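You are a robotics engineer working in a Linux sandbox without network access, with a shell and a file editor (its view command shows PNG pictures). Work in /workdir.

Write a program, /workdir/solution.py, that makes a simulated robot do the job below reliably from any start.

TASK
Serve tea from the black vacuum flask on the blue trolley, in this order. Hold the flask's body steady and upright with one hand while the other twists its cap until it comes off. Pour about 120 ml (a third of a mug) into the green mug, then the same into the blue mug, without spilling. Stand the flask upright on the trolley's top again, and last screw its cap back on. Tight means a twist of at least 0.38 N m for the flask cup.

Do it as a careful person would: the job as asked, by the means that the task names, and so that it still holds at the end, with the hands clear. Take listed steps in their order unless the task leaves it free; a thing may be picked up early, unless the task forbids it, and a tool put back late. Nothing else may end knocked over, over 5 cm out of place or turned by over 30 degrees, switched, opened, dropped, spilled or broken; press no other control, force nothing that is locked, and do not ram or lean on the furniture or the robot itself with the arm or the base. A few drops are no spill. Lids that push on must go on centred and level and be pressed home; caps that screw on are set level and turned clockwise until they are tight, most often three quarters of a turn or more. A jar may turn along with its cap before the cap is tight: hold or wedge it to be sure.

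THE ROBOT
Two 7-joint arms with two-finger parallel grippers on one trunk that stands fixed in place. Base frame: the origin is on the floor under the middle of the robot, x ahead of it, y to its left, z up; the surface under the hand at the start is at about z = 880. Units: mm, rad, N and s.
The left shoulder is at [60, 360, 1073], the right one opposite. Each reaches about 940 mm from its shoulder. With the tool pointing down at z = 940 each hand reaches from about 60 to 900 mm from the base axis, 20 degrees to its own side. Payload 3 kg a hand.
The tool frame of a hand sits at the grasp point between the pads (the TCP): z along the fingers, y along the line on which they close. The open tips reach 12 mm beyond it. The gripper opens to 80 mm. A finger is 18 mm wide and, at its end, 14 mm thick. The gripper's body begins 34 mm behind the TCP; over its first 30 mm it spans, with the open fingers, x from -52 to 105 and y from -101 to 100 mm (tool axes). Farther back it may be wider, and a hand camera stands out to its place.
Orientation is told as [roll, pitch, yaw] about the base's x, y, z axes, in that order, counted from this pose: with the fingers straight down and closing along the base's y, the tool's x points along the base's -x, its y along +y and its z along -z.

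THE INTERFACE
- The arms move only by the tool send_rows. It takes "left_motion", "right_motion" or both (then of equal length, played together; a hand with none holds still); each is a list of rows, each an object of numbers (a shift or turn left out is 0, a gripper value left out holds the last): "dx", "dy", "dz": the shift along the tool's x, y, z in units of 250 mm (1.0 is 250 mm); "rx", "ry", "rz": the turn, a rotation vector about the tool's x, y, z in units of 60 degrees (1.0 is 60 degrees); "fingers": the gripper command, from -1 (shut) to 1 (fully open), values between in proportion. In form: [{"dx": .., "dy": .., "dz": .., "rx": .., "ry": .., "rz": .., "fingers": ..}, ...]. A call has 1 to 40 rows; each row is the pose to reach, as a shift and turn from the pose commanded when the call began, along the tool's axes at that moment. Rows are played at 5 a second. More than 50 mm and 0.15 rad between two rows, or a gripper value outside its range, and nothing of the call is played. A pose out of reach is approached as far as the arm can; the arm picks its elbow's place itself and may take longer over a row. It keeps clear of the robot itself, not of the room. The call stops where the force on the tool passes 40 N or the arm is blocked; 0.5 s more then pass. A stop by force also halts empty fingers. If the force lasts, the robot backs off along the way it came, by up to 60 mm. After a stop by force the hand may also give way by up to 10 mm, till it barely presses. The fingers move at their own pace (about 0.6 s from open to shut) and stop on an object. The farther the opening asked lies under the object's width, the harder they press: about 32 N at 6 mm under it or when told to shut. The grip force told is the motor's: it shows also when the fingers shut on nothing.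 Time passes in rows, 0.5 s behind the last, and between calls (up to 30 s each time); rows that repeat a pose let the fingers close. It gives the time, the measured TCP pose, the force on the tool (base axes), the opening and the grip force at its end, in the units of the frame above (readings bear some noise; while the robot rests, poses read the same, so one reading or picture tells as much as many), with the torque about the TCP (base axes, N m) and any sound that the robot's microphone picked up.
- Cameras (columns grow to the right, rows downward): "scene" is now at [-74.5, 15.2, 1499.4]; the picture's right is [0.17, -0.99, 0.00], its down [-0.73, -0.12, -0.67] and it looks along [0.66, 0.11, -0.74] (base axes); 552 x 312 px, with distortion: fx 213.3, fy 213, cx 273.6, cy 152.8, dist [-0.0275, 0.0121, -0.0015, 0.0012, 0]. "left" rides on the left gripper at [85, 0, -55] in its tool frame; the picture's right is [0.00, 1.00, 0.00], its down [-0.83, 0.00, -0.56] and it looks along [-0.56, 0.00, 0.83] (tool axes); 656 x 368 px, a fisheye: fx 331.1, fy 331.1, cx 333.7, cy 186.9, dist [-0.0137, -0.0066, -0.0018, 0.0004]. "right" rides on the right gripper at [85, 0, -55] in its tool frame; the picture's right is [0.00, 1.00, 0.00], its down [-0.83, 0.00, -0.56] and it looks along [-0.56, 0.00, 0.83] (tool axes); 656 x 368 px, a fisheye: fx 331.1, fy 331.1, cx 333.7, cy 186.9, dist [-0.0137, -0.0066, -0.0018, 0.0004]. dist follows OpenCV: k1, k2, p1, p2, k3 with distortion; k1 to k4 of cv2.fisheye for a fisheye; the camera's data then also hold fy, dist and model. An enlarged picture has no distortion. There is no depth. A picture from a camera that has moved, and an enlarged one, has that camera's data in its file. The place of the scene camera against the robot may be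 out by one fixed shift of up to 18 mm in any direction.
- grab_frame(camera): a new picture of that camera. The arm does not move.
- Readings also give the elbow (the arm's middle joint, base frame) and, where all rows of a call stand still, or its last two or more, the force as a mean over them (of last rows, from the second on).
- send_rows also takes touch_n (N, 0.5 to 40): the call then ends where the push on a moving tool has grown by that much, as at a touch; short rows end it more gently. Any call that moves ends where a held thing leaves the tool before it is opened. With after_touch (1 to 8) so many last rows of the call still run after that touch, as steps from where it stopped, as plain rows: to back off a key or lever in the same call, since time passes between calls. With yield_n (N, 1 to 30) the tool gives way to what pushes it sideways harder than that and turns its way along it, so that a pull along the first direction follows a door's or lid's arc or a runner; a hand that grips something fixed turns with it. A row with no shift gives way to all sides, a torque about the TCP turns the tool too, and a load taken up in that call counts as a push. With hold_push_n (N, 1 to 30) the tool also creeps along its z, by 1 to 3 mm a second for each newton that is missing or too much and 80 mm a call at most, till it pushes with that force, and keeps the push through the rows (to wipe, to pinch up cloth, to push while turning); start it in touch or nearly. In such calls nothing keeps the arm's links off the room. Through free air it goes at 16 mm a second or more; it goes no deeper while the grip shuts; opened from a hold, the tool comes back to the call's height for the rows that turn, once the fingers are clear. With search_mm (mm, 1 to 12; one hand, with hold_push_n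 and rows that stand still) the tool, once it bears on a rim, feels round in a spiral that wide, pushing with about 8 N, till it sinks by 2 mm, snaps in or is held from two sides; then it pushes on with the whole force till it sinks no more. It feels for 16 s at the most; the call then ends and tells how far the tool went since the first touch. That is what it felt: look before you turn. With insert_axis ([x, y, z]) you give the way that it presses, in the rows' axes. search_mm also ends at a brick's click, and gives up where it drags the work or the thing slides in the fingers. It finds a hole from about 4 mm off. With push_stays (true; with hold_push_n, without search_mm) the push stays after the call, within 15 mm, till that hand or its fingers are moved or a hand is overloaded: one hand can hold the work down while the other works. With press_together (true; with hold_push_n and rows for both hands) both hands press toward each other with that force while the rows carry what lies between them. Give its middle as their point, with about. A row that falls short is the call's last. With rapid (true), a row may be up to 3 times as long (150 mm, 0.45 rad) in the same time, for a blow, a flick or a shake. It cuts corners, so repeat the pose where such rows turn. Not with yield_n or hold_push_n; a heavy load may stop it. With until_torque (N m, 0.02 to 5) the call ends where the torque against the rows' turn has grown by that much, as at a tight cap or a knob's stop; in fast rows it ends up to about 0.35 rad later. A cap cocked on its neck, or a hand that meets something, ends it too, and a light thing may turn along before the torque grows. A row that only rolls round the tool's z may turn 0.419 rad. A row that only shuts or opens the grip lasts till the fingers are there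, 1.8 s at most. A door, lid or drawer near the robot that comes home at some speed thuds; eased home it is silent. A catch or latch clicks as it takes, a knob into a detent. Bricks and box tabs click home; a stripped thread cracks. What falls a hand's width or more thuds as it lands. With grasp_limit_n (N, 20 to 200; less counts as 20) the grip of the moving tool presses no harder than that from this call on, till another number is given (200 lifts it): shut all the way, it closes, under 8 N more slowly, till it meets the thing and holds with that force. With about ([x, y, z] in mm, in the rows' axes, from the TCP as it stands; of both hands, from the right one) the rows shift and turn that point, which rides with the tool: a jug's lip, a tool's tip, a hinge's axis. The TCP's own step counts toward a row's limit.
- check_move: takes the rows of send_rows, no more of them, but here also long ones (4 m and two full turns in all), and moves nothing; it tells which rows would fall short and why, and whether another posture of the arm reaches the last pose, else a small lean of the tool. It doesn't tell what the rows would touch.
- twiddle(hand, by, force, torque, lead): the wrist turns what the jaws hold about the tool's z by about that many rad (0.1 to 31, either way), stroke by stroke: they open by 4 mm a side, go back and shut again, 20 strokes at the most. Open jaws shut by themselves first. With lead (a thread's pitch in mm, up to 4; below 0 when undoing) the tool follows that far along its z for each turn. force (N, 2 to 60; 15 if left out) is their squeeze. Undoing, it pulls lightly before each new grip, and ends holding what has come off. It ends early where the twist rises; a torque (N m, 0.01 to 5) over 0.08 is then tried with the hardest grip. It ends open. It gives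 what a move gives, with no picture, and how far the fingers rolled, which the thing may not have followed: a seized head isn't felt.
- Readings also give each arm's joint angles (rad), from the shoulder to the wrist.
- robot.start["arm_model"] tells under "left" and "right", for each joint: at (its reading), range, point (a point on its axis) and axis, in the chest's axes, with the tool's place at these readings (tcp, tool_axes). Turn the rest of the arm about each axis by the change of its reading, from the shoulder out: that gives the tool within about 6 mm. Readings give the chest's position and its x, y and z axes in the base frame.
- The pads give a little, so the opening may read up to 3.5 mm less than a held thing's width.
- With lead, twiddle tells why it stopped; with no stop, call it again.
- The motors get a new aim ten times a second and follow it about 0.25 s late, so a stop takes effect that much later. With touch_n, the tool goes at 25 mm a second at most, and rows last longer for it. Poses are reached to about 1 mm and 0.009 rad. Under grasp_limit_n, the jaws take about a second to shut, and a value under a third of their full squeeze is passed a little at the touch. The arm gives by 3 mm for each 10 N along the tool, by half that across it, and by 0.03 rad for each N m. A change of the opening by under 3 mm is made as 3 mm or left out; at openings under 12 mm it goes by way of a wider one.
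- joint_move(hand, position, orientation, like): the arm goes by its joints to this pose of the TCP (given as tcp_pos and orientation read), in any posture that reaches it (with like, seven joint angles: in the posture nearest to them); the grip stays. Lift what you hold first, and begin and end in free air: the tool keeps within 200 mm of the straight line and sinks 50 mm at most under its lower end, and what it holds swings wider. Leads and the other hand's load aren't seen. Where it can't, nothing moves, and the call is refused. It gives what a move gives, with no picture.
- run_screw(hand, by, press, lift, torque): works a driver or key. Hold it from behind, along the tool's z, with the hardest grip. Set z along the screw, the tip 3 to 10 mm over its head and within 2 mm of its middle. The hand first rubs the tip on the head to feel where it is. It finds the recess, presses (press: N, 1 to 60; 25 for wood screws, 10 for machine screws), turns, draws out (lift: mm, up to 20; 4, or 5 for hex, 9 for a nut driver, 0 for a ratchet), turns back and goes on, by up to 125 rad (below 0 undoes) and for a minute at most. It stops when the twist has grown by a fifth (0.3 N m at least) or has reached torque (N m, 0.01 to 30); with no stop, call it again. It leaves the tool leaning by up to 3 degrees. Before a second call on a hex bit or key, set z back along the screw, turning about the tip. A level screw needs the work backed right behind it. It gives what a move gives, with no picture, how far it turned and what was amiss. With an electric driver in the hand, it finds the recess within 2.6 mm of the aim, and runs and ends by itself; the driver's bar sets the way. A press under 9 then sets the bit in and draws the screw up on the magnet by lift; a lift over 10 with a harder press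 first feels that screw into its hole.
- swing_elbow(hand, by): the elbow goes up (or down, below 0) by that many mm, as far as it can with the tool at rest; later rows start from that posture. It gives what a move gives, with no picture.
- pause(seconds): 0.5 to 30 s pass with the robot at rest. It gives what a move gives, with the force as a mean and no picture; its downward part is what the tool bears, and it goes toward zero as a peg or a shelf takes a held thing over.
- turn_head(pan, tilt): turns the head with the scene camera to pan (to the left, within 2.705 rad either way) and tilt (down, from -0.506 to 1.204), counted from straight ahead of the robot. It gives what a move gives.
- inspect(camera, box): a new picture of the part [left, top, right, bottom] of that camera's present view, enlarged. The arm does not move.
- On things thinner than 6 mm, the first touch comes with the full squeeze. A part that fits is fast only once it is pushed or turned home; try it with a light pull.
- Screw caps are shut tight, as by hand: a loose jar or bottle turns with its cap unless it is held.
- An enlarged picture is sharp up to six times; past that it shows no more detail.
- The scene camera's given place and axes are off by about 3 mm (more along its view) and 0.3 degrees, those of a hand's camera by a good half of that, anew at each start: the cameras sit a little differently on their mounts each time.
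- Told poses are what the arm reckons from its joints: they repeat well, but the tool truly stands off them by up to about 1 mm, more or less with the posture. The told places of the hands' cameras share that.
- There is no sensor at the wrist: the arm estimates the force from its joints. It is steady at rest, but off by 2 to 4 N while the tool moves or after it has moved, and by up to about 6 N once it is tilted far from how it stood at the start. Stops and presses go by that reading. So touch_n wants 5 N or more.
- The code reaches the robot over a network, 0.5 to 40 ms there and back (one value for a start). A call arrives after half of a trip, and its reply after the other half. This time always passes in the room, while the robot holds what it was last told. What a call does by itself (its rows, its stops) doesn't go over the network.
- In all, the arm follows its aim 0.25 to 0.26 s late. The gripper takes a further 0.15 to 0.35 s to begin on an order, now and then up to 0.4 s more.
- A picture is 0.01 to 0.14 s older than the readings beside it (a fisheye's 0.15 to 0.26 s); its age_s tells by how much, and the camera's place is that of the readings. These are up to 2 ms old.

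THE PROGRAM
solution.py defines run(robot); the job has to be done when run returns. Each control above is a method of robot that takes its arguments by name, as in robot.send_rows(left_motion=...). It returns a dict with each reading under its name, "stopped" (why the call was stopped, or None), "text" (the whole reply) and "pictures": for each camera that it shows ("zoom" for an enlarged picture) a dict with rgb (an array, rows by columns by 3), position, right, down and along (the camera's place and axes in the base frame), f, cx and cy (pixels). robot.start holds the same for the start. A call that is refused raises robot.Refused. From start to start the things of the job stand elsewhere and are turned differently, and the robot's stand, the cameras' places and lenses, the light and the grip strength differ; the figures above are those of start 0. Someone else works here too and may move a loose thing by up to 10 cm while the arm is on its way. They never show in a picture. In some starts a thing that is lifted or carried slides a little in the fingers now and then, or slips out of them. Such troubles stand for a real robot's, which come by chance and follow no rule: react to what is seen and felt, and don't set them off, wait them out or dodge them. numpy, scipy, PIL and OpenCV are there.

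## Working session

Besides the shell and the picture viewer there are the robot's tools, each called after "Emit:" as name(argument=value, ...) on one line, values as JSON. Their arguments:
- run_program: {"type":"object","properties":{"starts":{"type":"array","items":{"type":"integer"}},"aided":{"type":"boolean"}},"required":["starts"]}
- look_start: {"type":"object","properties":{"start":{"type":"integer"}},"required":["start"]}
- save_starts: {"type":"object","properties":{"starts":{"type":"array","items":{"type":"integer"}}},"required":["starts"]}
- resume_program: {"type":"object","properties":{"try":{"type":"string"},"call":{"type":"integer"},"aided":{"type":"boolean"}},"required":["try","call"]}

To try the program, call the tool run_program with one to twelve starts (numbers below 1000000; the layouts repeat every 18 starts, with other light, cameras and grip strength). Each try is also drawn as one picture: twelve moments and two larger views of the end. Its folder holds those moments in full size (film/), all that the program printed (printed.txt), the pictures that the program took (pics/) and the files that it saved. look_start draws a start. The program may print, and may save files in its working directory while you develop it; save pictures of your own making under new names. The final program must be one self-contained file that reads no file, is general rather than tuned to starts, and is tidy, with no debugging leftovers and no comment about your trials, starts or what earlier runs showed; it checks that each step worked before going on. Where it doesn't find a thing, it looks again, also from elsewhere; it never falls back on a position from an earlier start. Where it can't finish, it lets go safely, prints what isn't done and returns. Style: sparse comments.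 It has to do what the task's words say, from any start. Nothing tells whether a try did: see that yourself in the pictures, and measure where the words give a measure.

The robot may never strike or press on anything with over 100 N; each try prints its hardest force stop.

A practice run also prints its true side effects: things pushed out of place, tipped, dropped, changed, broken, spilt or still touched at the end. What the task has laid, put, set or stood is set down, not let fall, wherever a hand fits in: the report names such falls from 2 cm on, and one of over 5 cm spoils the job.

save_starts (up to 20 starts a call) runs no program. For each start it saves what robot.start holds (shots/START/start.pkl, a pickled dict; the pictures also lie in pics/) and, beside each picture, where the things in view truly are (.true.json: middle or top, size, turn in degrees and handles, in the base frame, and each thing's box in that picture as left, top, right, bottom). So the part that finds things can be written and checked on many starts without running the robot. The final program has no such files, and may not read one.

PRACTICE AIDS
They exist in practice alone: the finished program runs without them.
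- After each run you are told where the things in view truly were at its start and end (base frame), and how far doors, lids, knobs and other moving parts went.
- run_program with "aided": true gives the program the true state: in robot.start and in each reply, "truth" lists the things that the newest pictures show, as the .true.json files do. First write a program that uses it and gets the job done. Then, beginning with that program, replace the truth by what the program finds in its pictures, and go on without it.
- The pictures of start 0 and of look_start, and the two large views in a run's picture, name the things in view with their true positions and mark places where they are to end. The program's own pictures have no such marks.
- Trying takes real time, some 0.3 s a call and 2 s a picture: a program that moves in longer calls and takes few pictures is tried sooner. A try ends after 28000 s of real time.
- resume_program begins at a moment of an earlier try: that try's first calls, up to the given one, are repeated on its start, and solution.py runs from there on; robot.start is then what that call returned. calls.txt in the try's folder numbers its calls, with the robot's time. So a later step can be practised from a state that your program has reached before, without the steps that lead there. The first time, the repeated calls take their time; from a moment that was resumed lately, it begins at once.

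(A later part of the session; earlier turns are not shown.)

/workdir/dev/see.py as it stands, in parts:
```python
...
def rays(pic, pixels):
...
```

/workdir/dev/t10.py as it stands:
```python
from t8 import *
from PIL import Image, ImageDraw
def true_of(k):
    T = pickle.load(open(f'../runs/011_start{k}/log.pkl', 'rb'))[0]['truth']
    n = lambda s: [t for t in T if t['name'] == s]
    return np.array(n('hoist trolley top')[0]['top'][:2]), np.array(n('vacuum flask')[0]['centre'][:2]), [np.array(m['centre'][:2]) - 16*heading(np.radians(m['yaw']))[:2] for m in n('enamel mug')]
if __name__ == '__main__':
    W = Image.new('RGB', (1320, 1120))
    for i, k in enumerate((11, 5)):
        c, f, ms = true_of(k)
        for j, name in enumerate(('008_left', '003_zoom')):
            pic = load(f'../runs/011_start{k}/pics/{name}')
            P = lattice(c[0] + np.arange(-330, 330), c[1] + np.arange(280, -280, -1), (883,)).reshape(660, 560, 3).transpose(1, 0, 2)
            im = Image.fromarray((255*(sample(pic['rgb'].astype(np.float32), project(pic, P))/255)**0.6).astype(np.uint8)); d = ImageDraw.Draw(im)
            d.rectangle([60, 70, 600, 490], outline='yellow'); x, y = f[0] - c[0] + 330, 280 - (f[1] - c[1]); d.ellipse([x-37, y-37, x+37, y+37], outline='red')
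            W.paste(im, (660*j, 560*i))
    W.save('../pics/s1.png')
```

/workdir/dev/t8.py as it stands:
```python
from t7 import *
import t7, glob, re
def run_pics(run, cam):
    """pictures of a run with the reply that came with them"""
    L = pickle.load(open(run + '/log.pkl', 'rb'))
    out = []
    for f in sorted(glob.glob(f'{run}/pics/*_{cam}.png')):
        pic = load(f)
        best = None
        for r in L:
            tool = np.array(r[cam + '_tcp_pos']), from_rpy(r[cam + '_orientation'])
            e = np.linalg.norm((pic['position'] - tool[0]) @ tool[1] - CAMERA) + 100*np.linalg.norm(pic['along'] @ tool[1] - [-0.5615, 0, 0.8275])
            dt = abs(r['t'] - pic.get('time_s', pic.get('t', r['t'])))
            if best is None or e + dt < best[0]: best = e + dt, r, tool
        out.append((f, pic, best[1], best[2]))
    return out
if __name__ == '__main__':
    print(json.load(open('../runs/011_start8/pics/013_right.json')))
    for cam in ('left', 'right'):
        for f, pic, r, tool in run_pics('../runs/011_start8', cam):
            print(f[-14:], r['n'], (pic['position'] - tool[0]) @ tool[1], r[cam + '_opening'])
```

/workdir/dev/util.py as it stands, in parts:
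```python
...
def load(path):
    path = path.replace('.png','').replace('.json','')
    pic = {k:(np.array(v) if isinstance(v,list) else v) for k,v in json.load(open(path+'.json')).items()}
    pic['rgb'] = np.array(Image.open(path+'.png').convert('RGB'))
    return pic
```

View /workdir/pics/s1.png

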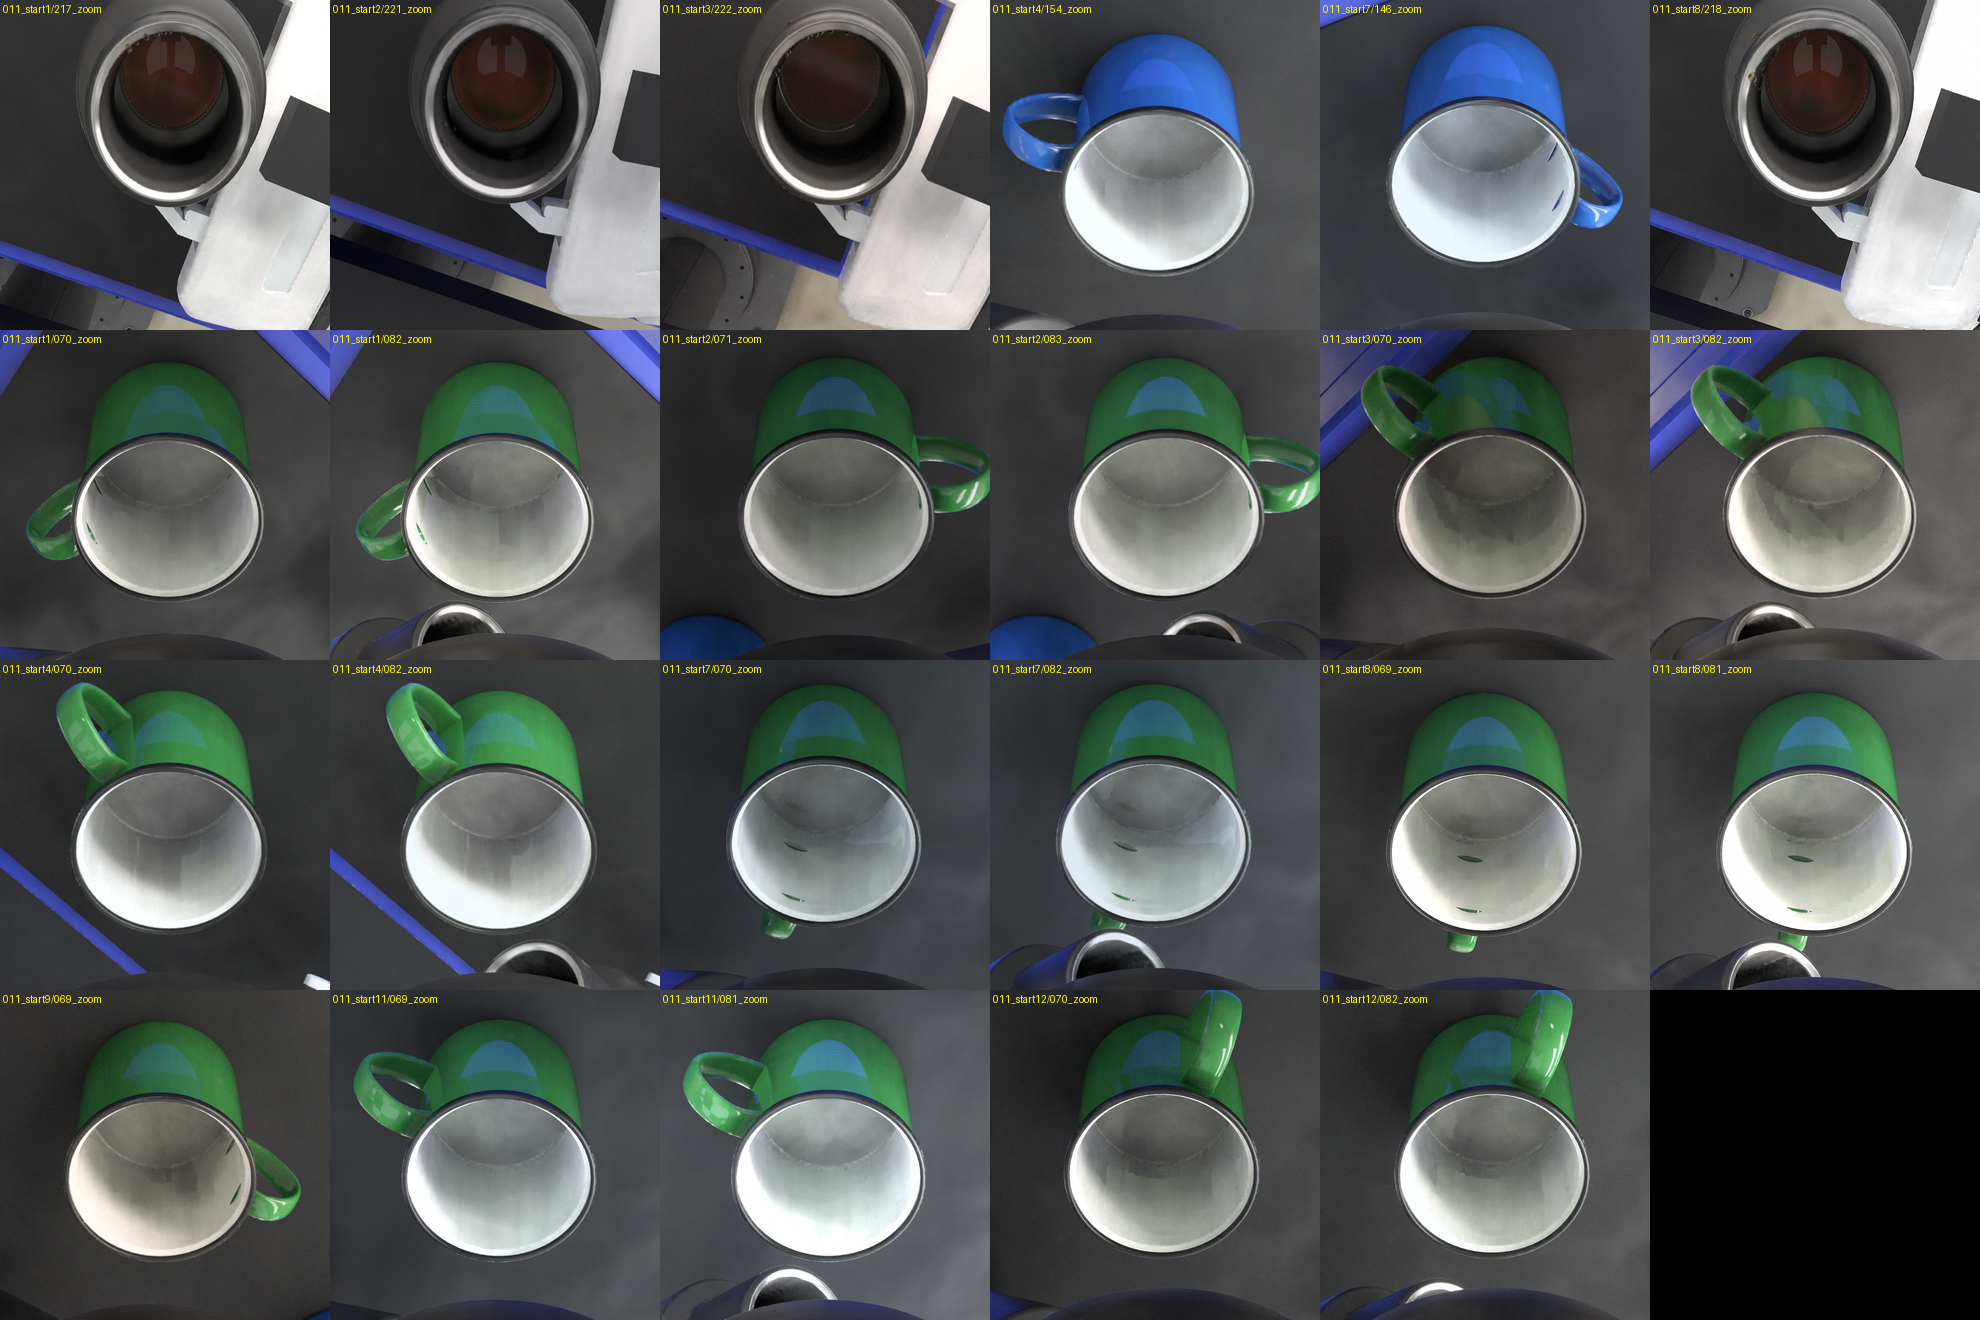

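```bash
cd /workdir; python3 - <<'E'
import json
for k in (0,2,16):
    T=json.load(open(f'/workdir/shots/{k}/pics/000_scene.true.json'))
    T=T if isinstance(T,list) else T.get('things')
    print(k)
    for t in T: print('  ',{a:b for a,b in t.items() if a not in('box','handles')})
E
ls runs/011_start1; grep -h "^    left" runs/011_start{1,3,7,11,12}/printed.txt | sed 's/.*left \(\[[^]]*\]\) x \(\[[^]]*\]\).* q /\1 \2 /' | head -40; python3 -c "
import pickle; s=pickle.load(open('shots/0/start.pkl','rb')); print(s['arm_model']['left']['range'])"
```

```text
0
   {'name': 'vacuum flask', 'centre': [475.0, -66.0, 1002.0], 'size': [75.0, 75.0, 238.0], 'yaw': -3.0, 'tilt': 0, 'foot_top_z': [883.0, 1121.0]}
   {'name': 'enamel mug', 'centre': [492.0, 143.0, 923.0], 'size': [118.0, 86.0, 80.0], 'yaw': -106.0, 'tilt': 0, 'foot_top_z': [883.0, 963.0]}
   {'name': 'enamel mug', 'centre': [735.0, 83.0, 923.0], 'size': [118.0, 86.0, 80.0], 'yaw': 1.0, 'tilt': 0, 'foot_top_z': [883.0, 963.0]}
   {'name': 'hoist trolley top', 'top': [650.0, -20.0, 883.0], 'size': [420.0, 540.0], 'yaw': 90.0}
   {'name': 'flask cup', 'centre': [475.0, -66.0, 1102.0], 'size': [73.0, 71.0, 63.0], 'yaw': -3.0, 'tilt': 0, 'foot_top_z': [1070.0, 1133.0]}
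2
   {'name': 'vacuum flask', 'centre': [377.0, -89.0, 1002.0], 'size': [75.0, 75.0, 238.0], 'yaw': -31.0, 'tilt': 0, 'foot_top_z': [883.0, 1121.0]}
   {'name': 'enamel mug', 'centre': [547.0, 7.0, 923.0], 'size': [118.0, 86.0, 80.0], 'yaw': 28.0, 'tilt': 0, 'foot_top_z': [883.0, 963.0]}
   {'name': 'enamel mug', 'centre': [512.0, -194.0, 923.0], 'size': [118.0, 86.0, 80.0], 'yaw': -78.0, 'tilt': 0, 'foot_top_z': [883.0, 963.0]}
   {'name': 'hoist trolley top', 'top': [550.0, -70.0, 883.0], 'size': [420.0, 540.0], 'yaw': 90.0}
   {'name': 'flask cup', 'centre': [377.0, -89.0, 1102.0], 'size': [73.0, 71.0, 63.0], 'yaw': -31.0, 'tilt': 0, 'foot_top_z': [1070.0, 1133.0]}
16
   {'name': 'vacuum flask', 'centre': [538.0, -232.0, 1002.0], 'size': [75.0, 75.0, 238.0], 'yaw': 10.0, 'tilt': 0, 'foot_top_z': [883.0, 1121.0]}
   {'name': 'enamel mug', 'centre': [333.0, -23.0, 923.0], 'size': [118.0, 86.0, 80.0], 'yaw': 4.0, 'tilt': 0, 'foot_top_z': [883.0, 963.0]}
   {'name': 'enamel mug', 'centre': [720.0, 97.0, 923.0], 'size': [118.0, 86.0, 80.0], 'yaw': 5.0, 'tilt': 0, 'foot_top_z': [883.0, 963.0]}
   {'name': 'hoist trolley top', 'top': [550.0, -70.0, 883.0], 'size': [420.0, 540.0], 'yaw': 90.0}
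   {'name': 'flask cup', 'centre': [538.0, -232.0, 1102.0], 'size': [73.0, 71.0, 63.0], 'yaw': 10.0, 'tilt': 0, 'foot_top_z': [1070.0, 1133.0]}
calls.txt
film
film.png
log.pkl
pics
printed.txt
solution.py
[ 463.5  -76.3 1116.6] [-0.37 -0.93  0.  ] [ 0.6   0.11  0.24  1.81 -0.03  1.22  2.03]
[ 463.5  -76.6 1117.9] [-0.37 -0.93 -0.  ] [ 0.58  0.12  0.26  1.8  -0.04  1.23  2.04]
[ 333.7  211.5 1212.2] [-0.61  0.74 -0.29] [ 0.15 -0.99  0.17  2.57  0.32  1.32 -0.66]
[ 618.2  230.7 1213.2] [ 0.16  0.94 -0.29] [ 0.03  0.04  0.1   1.68  0.29  1.45 -1.65]
[ 463.5  -77.4 1117.5] [-0.57 -0.82  0.  ] [ 0.53  0.12  0.3   1.8  -0.04  1.23  1.82]
[ 462.9  -76.9 1115.2] [0.94 0.33 0.  ] [ 0.35  0.13  0.5   1.81 -0.07  1.21 -1.94]
[ 463.6  -76.6 1112.6] [-0.42  0.91  0.  ] [ 0.43  0.12  0.42  1.82 -0.05  1.21 -0.28]
[ 479.8 -141.8 1116.6] [-0.37 -0.93 -0.  ] [ 0.92  0.3  -0.05  1.54  0.02  1.29  2.05]
[ 479.7 -141.6 1118.7] [-0.37 -0.93 -0.  ] [ 0.92  0.31 -0.05  1.53  0.02  1.3   2.05]
[ 337.9  202.8 1212.5] [-0.73  0.62 -0.29] [ 0.26 -0.97  0.14  2.57  0.24  1.26 -0.39]
[ 759.3  170.5 1212.5] [ 0.    0.96 -0.3 ] [ 0.16  0.6   0.03  0.87  0.28  1.6  -1.37]
[ 479.9 -141.6 1164. ] [-0.56 -0.83 -0.  ] [ 1.05  0.31 -0.22  1.42  0.06  1.41  1.82]
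[ 479.9 -141.2 1149.2] [ 0.94  0.34 -0.  ] [ 0.68  0.31  0.23  1.47 -0.07  1.37 -1.88]
[ 480.1 -141.3 1149. ] [0.94 0.34 0.01] [ 0.59  0.32  0.34  1.47 -0.11  1.37 -1.86]
[ 622.8  -38.5 1116.7] [-0.37 -0.93  0.  ] [ 0.7   0.44 -0.11  1.35  0.05  1.36  1.78]
[ 623.1  -39.5 1117.8] [-0.37 -0.93 -0.  ] [ 0.71  0.45 -0.12  1.33  0.05  1.37  1.78]
[ 446.2  119.4 1212. ] [-0.33  0.9  -0.29] [ 0.32 -0.48  0.14  2.25  0.29  1.16 -0.87]
[ 742.6  231.1 1213.4] [ 0.32  0.9  -0.3 ] [ 0.04  0.61  0.1   0.83  0.24  1.76 -1.75]
[ 336.9 -175.9 1116.6] [-0.38 -0.93  0.  ] [ 2.16  0.33 -1.2   1.77  0.32  1.27  2.06]
[ 336.7 -175.3 1118.5] [-0.37 -0.93  0.  ] [ 2.16  0.33 -1.2   1.76  0.32  1.27  2.08]
[ 407.9  145.2 1213.1] [-0.33  0.9  -0.29] [ 1.22 -0.76 -0.55  2.36 -0.26  1.19 -0.41]
[ 582.7  251.7 1212.2] [ 0.16  0.94 -0.29] [ 1.39 -0.26 -1.16  1.83  0.06  1.4  -1.51]
[ 337.  -175.1 1118.6] [-0.56 -0.83 -0.  ] [ 2.23  0.41 -1.32  1.76  0.41  1.3   1.79]
[ 336.8 -175.5 1116.2] [0.94 0.33 0.  ] [ 1.68  0.17 -0.63  1.77  0.1   1.23 -1.78]
[ 336.5 -175.2 1112.6] [-0.31  0.95  0.  ] [ 1.7   0.17 -0.65  1.78  0.1   1.22 -0.24]
[ 501.1 -171.9 1116.6] [-0.37 -0.93 -0.  ] [ 0.98  0.45 -0.14  1.34  0.06  1.36  2.03]
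[ 500.7 -171.7 1118.5] [-0.37 -0.93  0.  ] [ 1.    0.45 -0.16  1.33  0.07  1.37  2.03]
[ 532.7  165.3 1212.5] [-0.17  0.94 -0.29] [ 0.2  -0.25  0.09  2.03  0.3   1.24 -1.18]
[ 794.   182.  1263.5] [-0.73  0.61 -0.29] [ 0.18  0.67  0.04  0.66  0.1   1.54 -0.47]
[ 501.3 -171.1 1165.7] [-0.56 -0.83  0.  ] [ 1.03  0.46 -0.21  1.2   0.09  1.49  1.8 ]
[ 500.8 -171.3 1165.1] [0.94 0.33 0.  ] [ 0.65  0.47  0.33  1.2  -0.15  1.49 -1.85]
[ 501.4 -171.1 1133.2] [-0.37  0.93 -0.  ] [ 0.74  0.45  0.18  1.3  -0.07  1.4  -0.27]
[[-2.86234, 2.86234], [-1.72788, 1.72788], [-2.86234, 2.86234], [0.10472, 3.03687], [-2.86234, 2.86234], [-0.57596, 3.12414], [-3.64774, 2.07694]]
```

```bash
cd /workdir; for k in 1 2 8; do echo == $k; grep -E "^   t |FINAL|plan|rim" runs/011_start$k/printed.txt | cut -c1-110 | awk '/ v 0.0 /{l=$0;next}{if(l)print l; l=""; print}'; done
```

```text
== 1
plan green 0.597406024561435 [90. 45.] 0.8190998415463611 11.895014606402924
rim [394.45 138.73 963.26] 1.0 [394.21 138.14]
   t 85.8 tilt 82.0 v 0.0 rate 0.0 true tilt [82] hand tilt 82.44 [-0.5, -1.7, -8.2]
   t 86.5 tilt 83.0 v 1.0 rate 1.4 true tilt [83] hand tilt 83.12 [0.5, -1.7, -9.6]
   t 87.3 tilt 84.0 v 14.2 rate 16.5 true tilt [84] hand tilt 84.39 [-0.1, -2.5, -8.0]
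   t 88.0 tilt 84.3 v 37.5 rate 33.3 true tilt [84] hand tilt 84.61 [0.6, -2.8, -8.8]
   t 88.7 tilt 84.3 v 54.9 rate 24.9 true tilt [84] hand tilt 84.61 [0.5, -1.8, -8.9]
   t 89.5 tilt 84.3 v 64.3 rate 11.6 true tilt [84] hand tilt 84.27 [-0.1, -0.8, -7.5]
   t 90.2 tilt 84.9 v 72.4 rate 11.6 true tilt [85] hand tilt 85.47 [0.5, -1.9, -8.8]
   t 90.9 tilt 85.3 v 87.5 rate 21.6 true tilt [85] hand tilt 85.47 [0.8, -1.3, -8.4]
   t 91.7 tilt 85.3 v 89.9 rate 2.9 true tilt [85] hand tilt 85.70 [0.8, -0.9, -9.1]
   t 92.4 tilt 85.9 v 100.4 rate 15.0 true tilt [86] hand tilt 86.22 [1.5, -2.2, -7.3]
   t 93.1 tilt 85.9 v 110.8 rate 15.0 true tilt [86] hand tilt 86.22 [0.7, -0.8, -7.3]
FINAL green 123.63341262130115
plan blue 0.5450747708412939 [40. 45.] 0.46248486559379565 1.4287638623746943
rim [605.61 138.68 962.63] 0.9666666666666667 [603.21 136.93]
   t 127.2 tilt 86.9 v 0.0 rate 0.0 true tilt [87] hand tilt 87.42 [1.2, -0.8, -6.7]
   t 127.9 tilt 87.9 v 11.9 rate 17.0 true tilt [88] hand tilt 87.99 [1.2, -0.7, -8.1]
   t 128.7 tilt 88.2 v 24.7 rate 16.0 true tilt [88] hand tilt 88.51 [1.3, -0.3, -6.1]
   t 129.4 tilt 88.5 v 30.5 rate 8.3 true tilt [89] hand tilt 89.08 [0.4, 0.8, -6.1]
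   t 130.1 tilt 89.3 v 48.0 rate 24.9 true tilt [89] hand tilt 89.31 [0.6, -1.1, -5.3]
   t 130.9 tilt 89.3 v 60.8 rate 16.0 true tilt [89] hand tilt 89.77 [-0.5, -0.2, -7.5]
   t 131.6 tilt 89.7 v 68.9 rate 11.6 true tilt [90] hand tilt 90.00 [0.7, -1.0, -5.5]
   t 132.3 tilt 90.2 v 77.1 rate 11.6 true tilt [90] hand tilt 90.23 [1.3, -0.6, -5.7]
   t 133.1 tilt 90.5 v 84.1 rate 8.7 true tilt [90] hand tilt 90.80 [0.1, -0.8, -4.6]
   t 133.8 tilt 90.8 v 98.0 rate 20.0 true tilt [91] hand tilt 90.97 [0.8, 0.0, -5.0]
   t 134.5 tilt 90.8 v 101.5 rate 5.0 true tilt [91] hand tilt 90.97 [0.8, 0.1, -4.8]
   t 135.3 tilt 91.0 v 108.5 rate 8.7 true tilt [91] hand tilt 91.60 [0.4, -0.9, -5.2]
   t 136.0 tilt 91.1 v 114.3 rate 8.3 true tilt [91] hand tilt 91.60 [-0.9, -0.2, -4.7]
FINAL blue 128.2900383320846
== 2
plan green 0.9807395202646014 [150. -30.] 0.6871127937042223 88.04804218592676
rim [536.66   2.65 963.27] 1.0 [533.31  -0.28]
   t 93.9 tilt 87.0 v 0.0 rate 0.0 true tilt [82] hand tilt 89.60 [0.7, 1.5, -7.3]
   t 94.7 tilt 88.0 v 1.0 rate 1.3 true tilt [82] hand tilt 90.57 [0.6, 2.3, -8.3]
   t 95.4 tilt 89.0 v 11.9 rate 15.5 true tilt [84] hand tilt 92.12 [1.3, 0.4, -7.0]
   t 96.2 tilt 89.4 v 35.2 rate 29.1 true tilt [84] hand tilt 92.12 [0.8, -0.8, -6.6]
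   t 96.9 tilt 89.4 v 46.8 rate 16.6 true tilt [84] hand tilt 91.83 [-0.2, -0.3, -5.8]
   t 97.6 tilt 89.7 v 54.9 rate 11.6 true tilt [84] hand tilt 92.58 [1.0, 0.7, -6.8]
   t 98.4 tilt 90.3 v 67.8 rate 16.0 true tilt [84] hand tilt 92.58 [0.3, 1.0, -5.8]
   t 99.1 tilt 90.5 v 72.4 rate 6.7 true tilt [85] hand tilt 93.38 [1.8, 1.1, -6.2]
   t 99.9 tilt 91.3 v 82.9 rate 13.1 true tilt [86] hand tilt 94.01 [0.6, 0.5, -6.5]
   t 100.6 tilt 91.3 v 98.0 rate 21.6 true tilt [86] hand tilt 94.18 [0.0, 0.3, -6.1]
   t 101.3 tilt 91.3 v 109.7 rate 16.6 true tilt [86] hand tilt 94.18 [0.4, 1.6, -6.7]
FINAL green 122.46925619360528
plan blue 0.8954277657278018 [150. -30.] 0.5457044551455428 4.277211587148031
rim [ 511.61 -176.93  963.83] 1.0 [ 508.78 -178.84]
   t 130.2 tilt 86.3 v 0.0 rate 0.0 true tilt [86] hand tilt 94.41 [0.6, 2.4, -6.0]
   t 130.9 tilt 87.3 v 1.0 rate 1.4 true tilt [87] hand tilt 95.39 [-1.4, 1.6, -4.3]
   t 131.7 tilt 88.3 v 9.5 rate 10.7 true tilt [88] hand tilt 96.36 [-2.5, 0.1, -5.7]
   t 132.5 tilt 89.0 v 32.8 rate 29.1 true tilt [89] hand tilt 97.39 [0.3, 0.0, -4.4]
   t 133.3 tilt 89.0 v 46.8 rate 17.5 true tilt [89] hand tilt 97.16 [-0.1, 1.8, -6.5]
   t 134.0 tilt 89.3 v 58.4 rate 16.6 true tilt [89] hand tilt 97.16 [0.4, 2.3, -5.6]
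   t 134.8 tilt 89.6 v 59.6 rate 1.5 true tilt [89] hand tilt 97.39 [-0.1, 1.7, -4.0]
   t 135.5 tilt 90.6 v 73.6 rate 20.0 true tilt [90] hand tilt 98.59 [0.3, 2.7, -6.2]
   t 136.2 tilt 90.6 v 82.9 rate 13.3 true tilt [91] hand tilt 98.88 [0.6, 1.9, -6.9]
   t 137.0 tilt 90.6 v 92.2 rate 11.6 true tilt [90] hand tilt 98.71 [-1.7, 2.1, -5.2]
   t 137.7 tilt 90.6 v 101.5 rate 13.3 true tilt [90] hand tilt 98.48 [-0.7, 1.9, -6.9]
   t 138.5 tilt 90.6 v 102.7 rate 1.5 true tilt [91] hand tilt 98.82 [-0.4, 1.7, -6.1]
   t 139.2 tilt 91.1 v 108.5 rate 8.3 true tilt [91] hand tilt 98.88 [-1.7, 0.9, -4.6]
   t 140.0 tilt 91.2 v 109.7 rate 1.5 true tilt [91] hand tilt 99.17 [-0.5, 1.2, -3.0]
   t 140.7 tilt 91.6 v 114.3 rate 6.7 true tilt [92] hand tilt 99.97 [0.5, 1.4, -3.9]
FINAL blue 128.2900383320846
== 8
plan green 0.5982138257412316 [60. 45.] 0.5058675944776971 12.056574842362238
rim [519.24  -9.69 964.48] 1.0 [520.27  -9.5 ]
   t 83.3 tilt 82.0 v 0.0 rate 0.0 true tilt [82] hand tilt 84.90 [0.4, 1.1, -4.9]
   t 84.0 tilt 83.0 v 1.0 rate 1.4 true tilt [83] hand tilt 85.47 [0.1, 1.2, -5.1]
   t 84.8 tilt 84.0 v 15.4 rate 18.0 true tilt [84] hand tilt 86.96 [-0.8, 1.6, -5.2]
   t 85.5 tilt 84.2 v 36.3 rate 29.9 true tilt [84] hand tilt 86.96 [-1.0, 2.3, -5.5]
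   t 86.2 tilt 84.2 v 46.8 rate 15.0 true tilt [84] hand tilt 86.79 [-0.7, 2.0, -5.4]
   t 87.0 tilt 84.6 v 57.3 rate 13.1 true tilt [84] hand tilt 87.19 [-0.3, 1.9, -5.9]
   t 87.7 tilt 85.1 v 68.9 rate 16.6 true tilt [85] hand tilt 87.99 [0.0, 2.4, -5.4]
   t 88.4 tilt 85.3 v 80.6 rate 16.6 true tilt [85] hand tilt 87.99 [0.3, 2.1, -5.3]
   t 89.1 tilt 85.3 v 87.5 rate 10.0 true tilt [85] hand tilt 88.28 [-1.2, 1.9, -5.3]
   t 89.8 tilt 85.5 v 96.9 rate 13.3 true tilt [85] hand tilt 88.28 [-0.6, 2.6, -4.3]
   t 90.6 tilt 85.5 v 105.0 rate 10.2 true tilt [85] hand tilt 88.28 [-0.7, 2.8, -4.1]
   t 91.3 tilt 85.5 v 103.8 rate -1.7 true tilt [85] hand tilt 88.11 [-0.5, 2.3, -5.3]
   t 92.0 tilt 86.2 v 109.7 rate 8.3 true tilt [86] hand tilt 88.80 [0.0, 2.1, -5.5]
FINAL green 122.46925619360528
plan blue 0.6211848226738589 [80. 30.] 0.4466620156700545 0.001715232263904909
rim [410.82 139.07 964.05] 0.9777777777777777 [412.08 139.46]
   t 123.3 tilt 86.2 v 0.0 rate 0.0 true tilt [86] hand tilt 90.69 [-0.4, 1.6, -4.6]
   t 124.2 tilt 87.2 v 1.0 rate 1.1 true tilt [87] hand tilt 91.49 [0.1, 1.8, -4.6]
   t 124.9 tilt 88.2 v 17.7 rate 23.9 true tilt [88] hand tilt 92.29 [-0.8, 1.2, -4.4]
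   t 125.6 tilt 88.2 v 25.8 rate 11.6 true tilt [88] hand tilt 92.58 [-1.0, 0.7, -4.1]
   t 126.3 tilt 88.8 v 36.3 rate 15.0 true tilt [89] hand tilt 92.86 [-1.1, 0.5, -4.4]
   t 127.1 tilt 89.2 v 49.1 rate 16.0 true tilt [89] hand tilt 93.38 [-1.8, 0.6, -4.1]
   t 127.8 tilt 89.5 v 57.3 rate 11.6 true tilt [90] hand tilt 94.07 [-1.2, 0.1, -4.2]
   t 128.5 tilt 90.1 v 70.1 rate 18.3 true tilt [90] hand tilt 94.30 [0.0, 0.2, -4.5]
   t 129.2 tilt 90.2 v 77.1 rate 10.0 true tilt [90] hand tilt 94.58 [-0.6, 0.7, -4.0]
   t 129.9 tilt 90.6 v 88.7 rate 16.6 true tilt [90] hand tilt 94.58 [-1.1, 0.5, -4.1]
   t 130.7 tilt 90.6 v 96.9 rate 10.2 true tilt [91] hand tilt 95.10 [-0.5, 1.8, -3.1]
   t 131.4 tilt 90.6 v 103.8 rate 10.0 true tilt [91] hand tilt 95.10 [-0.6, 1.7, -2.9]
   t 132.2 tilt 90.6 v 109.7 rate 7.3 true tilt [90] hand tilt 94.81 [-0.6, 1.4, -3.5]
FINAL blue 120.14094333821355
```

```bash
cd /workdir/dev; cat > t11.py <<'E'
from t10 import *
a = load('../runs/011_start1/pics/003_zoom'); b = load('../runs/011_start1/pics/008_left')
s = a['rgb'].shape[1]/600
def tri(pa, pb):
    da = rays(a, [np.array(pa)*s])[0]; db = rays(b, [pb])[0]
    t = np.linalg.lstsq(np.c_[da, -db], b['position'] - a['position'], rcond=None)[0]
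    return a['position'] + t[0]*da, b['position'] + t[1]*db
print(tri((432, 222), (492, 172)), tri((452, 25), (585, 312)), tri((430, 25), (525, 305)))
E
python3 t11.py
```

```text
(array([1586.38, -777.12, -211.73]), array([1589.88, -783.64, -205.42])) (array([1418.39, -556.35,  942.09]), array([1431.08, -564.35,  983.07])) (array([1040.86, -358.23, 1086.64]), array([1030.5 , -339.82, 1044.01]))
```

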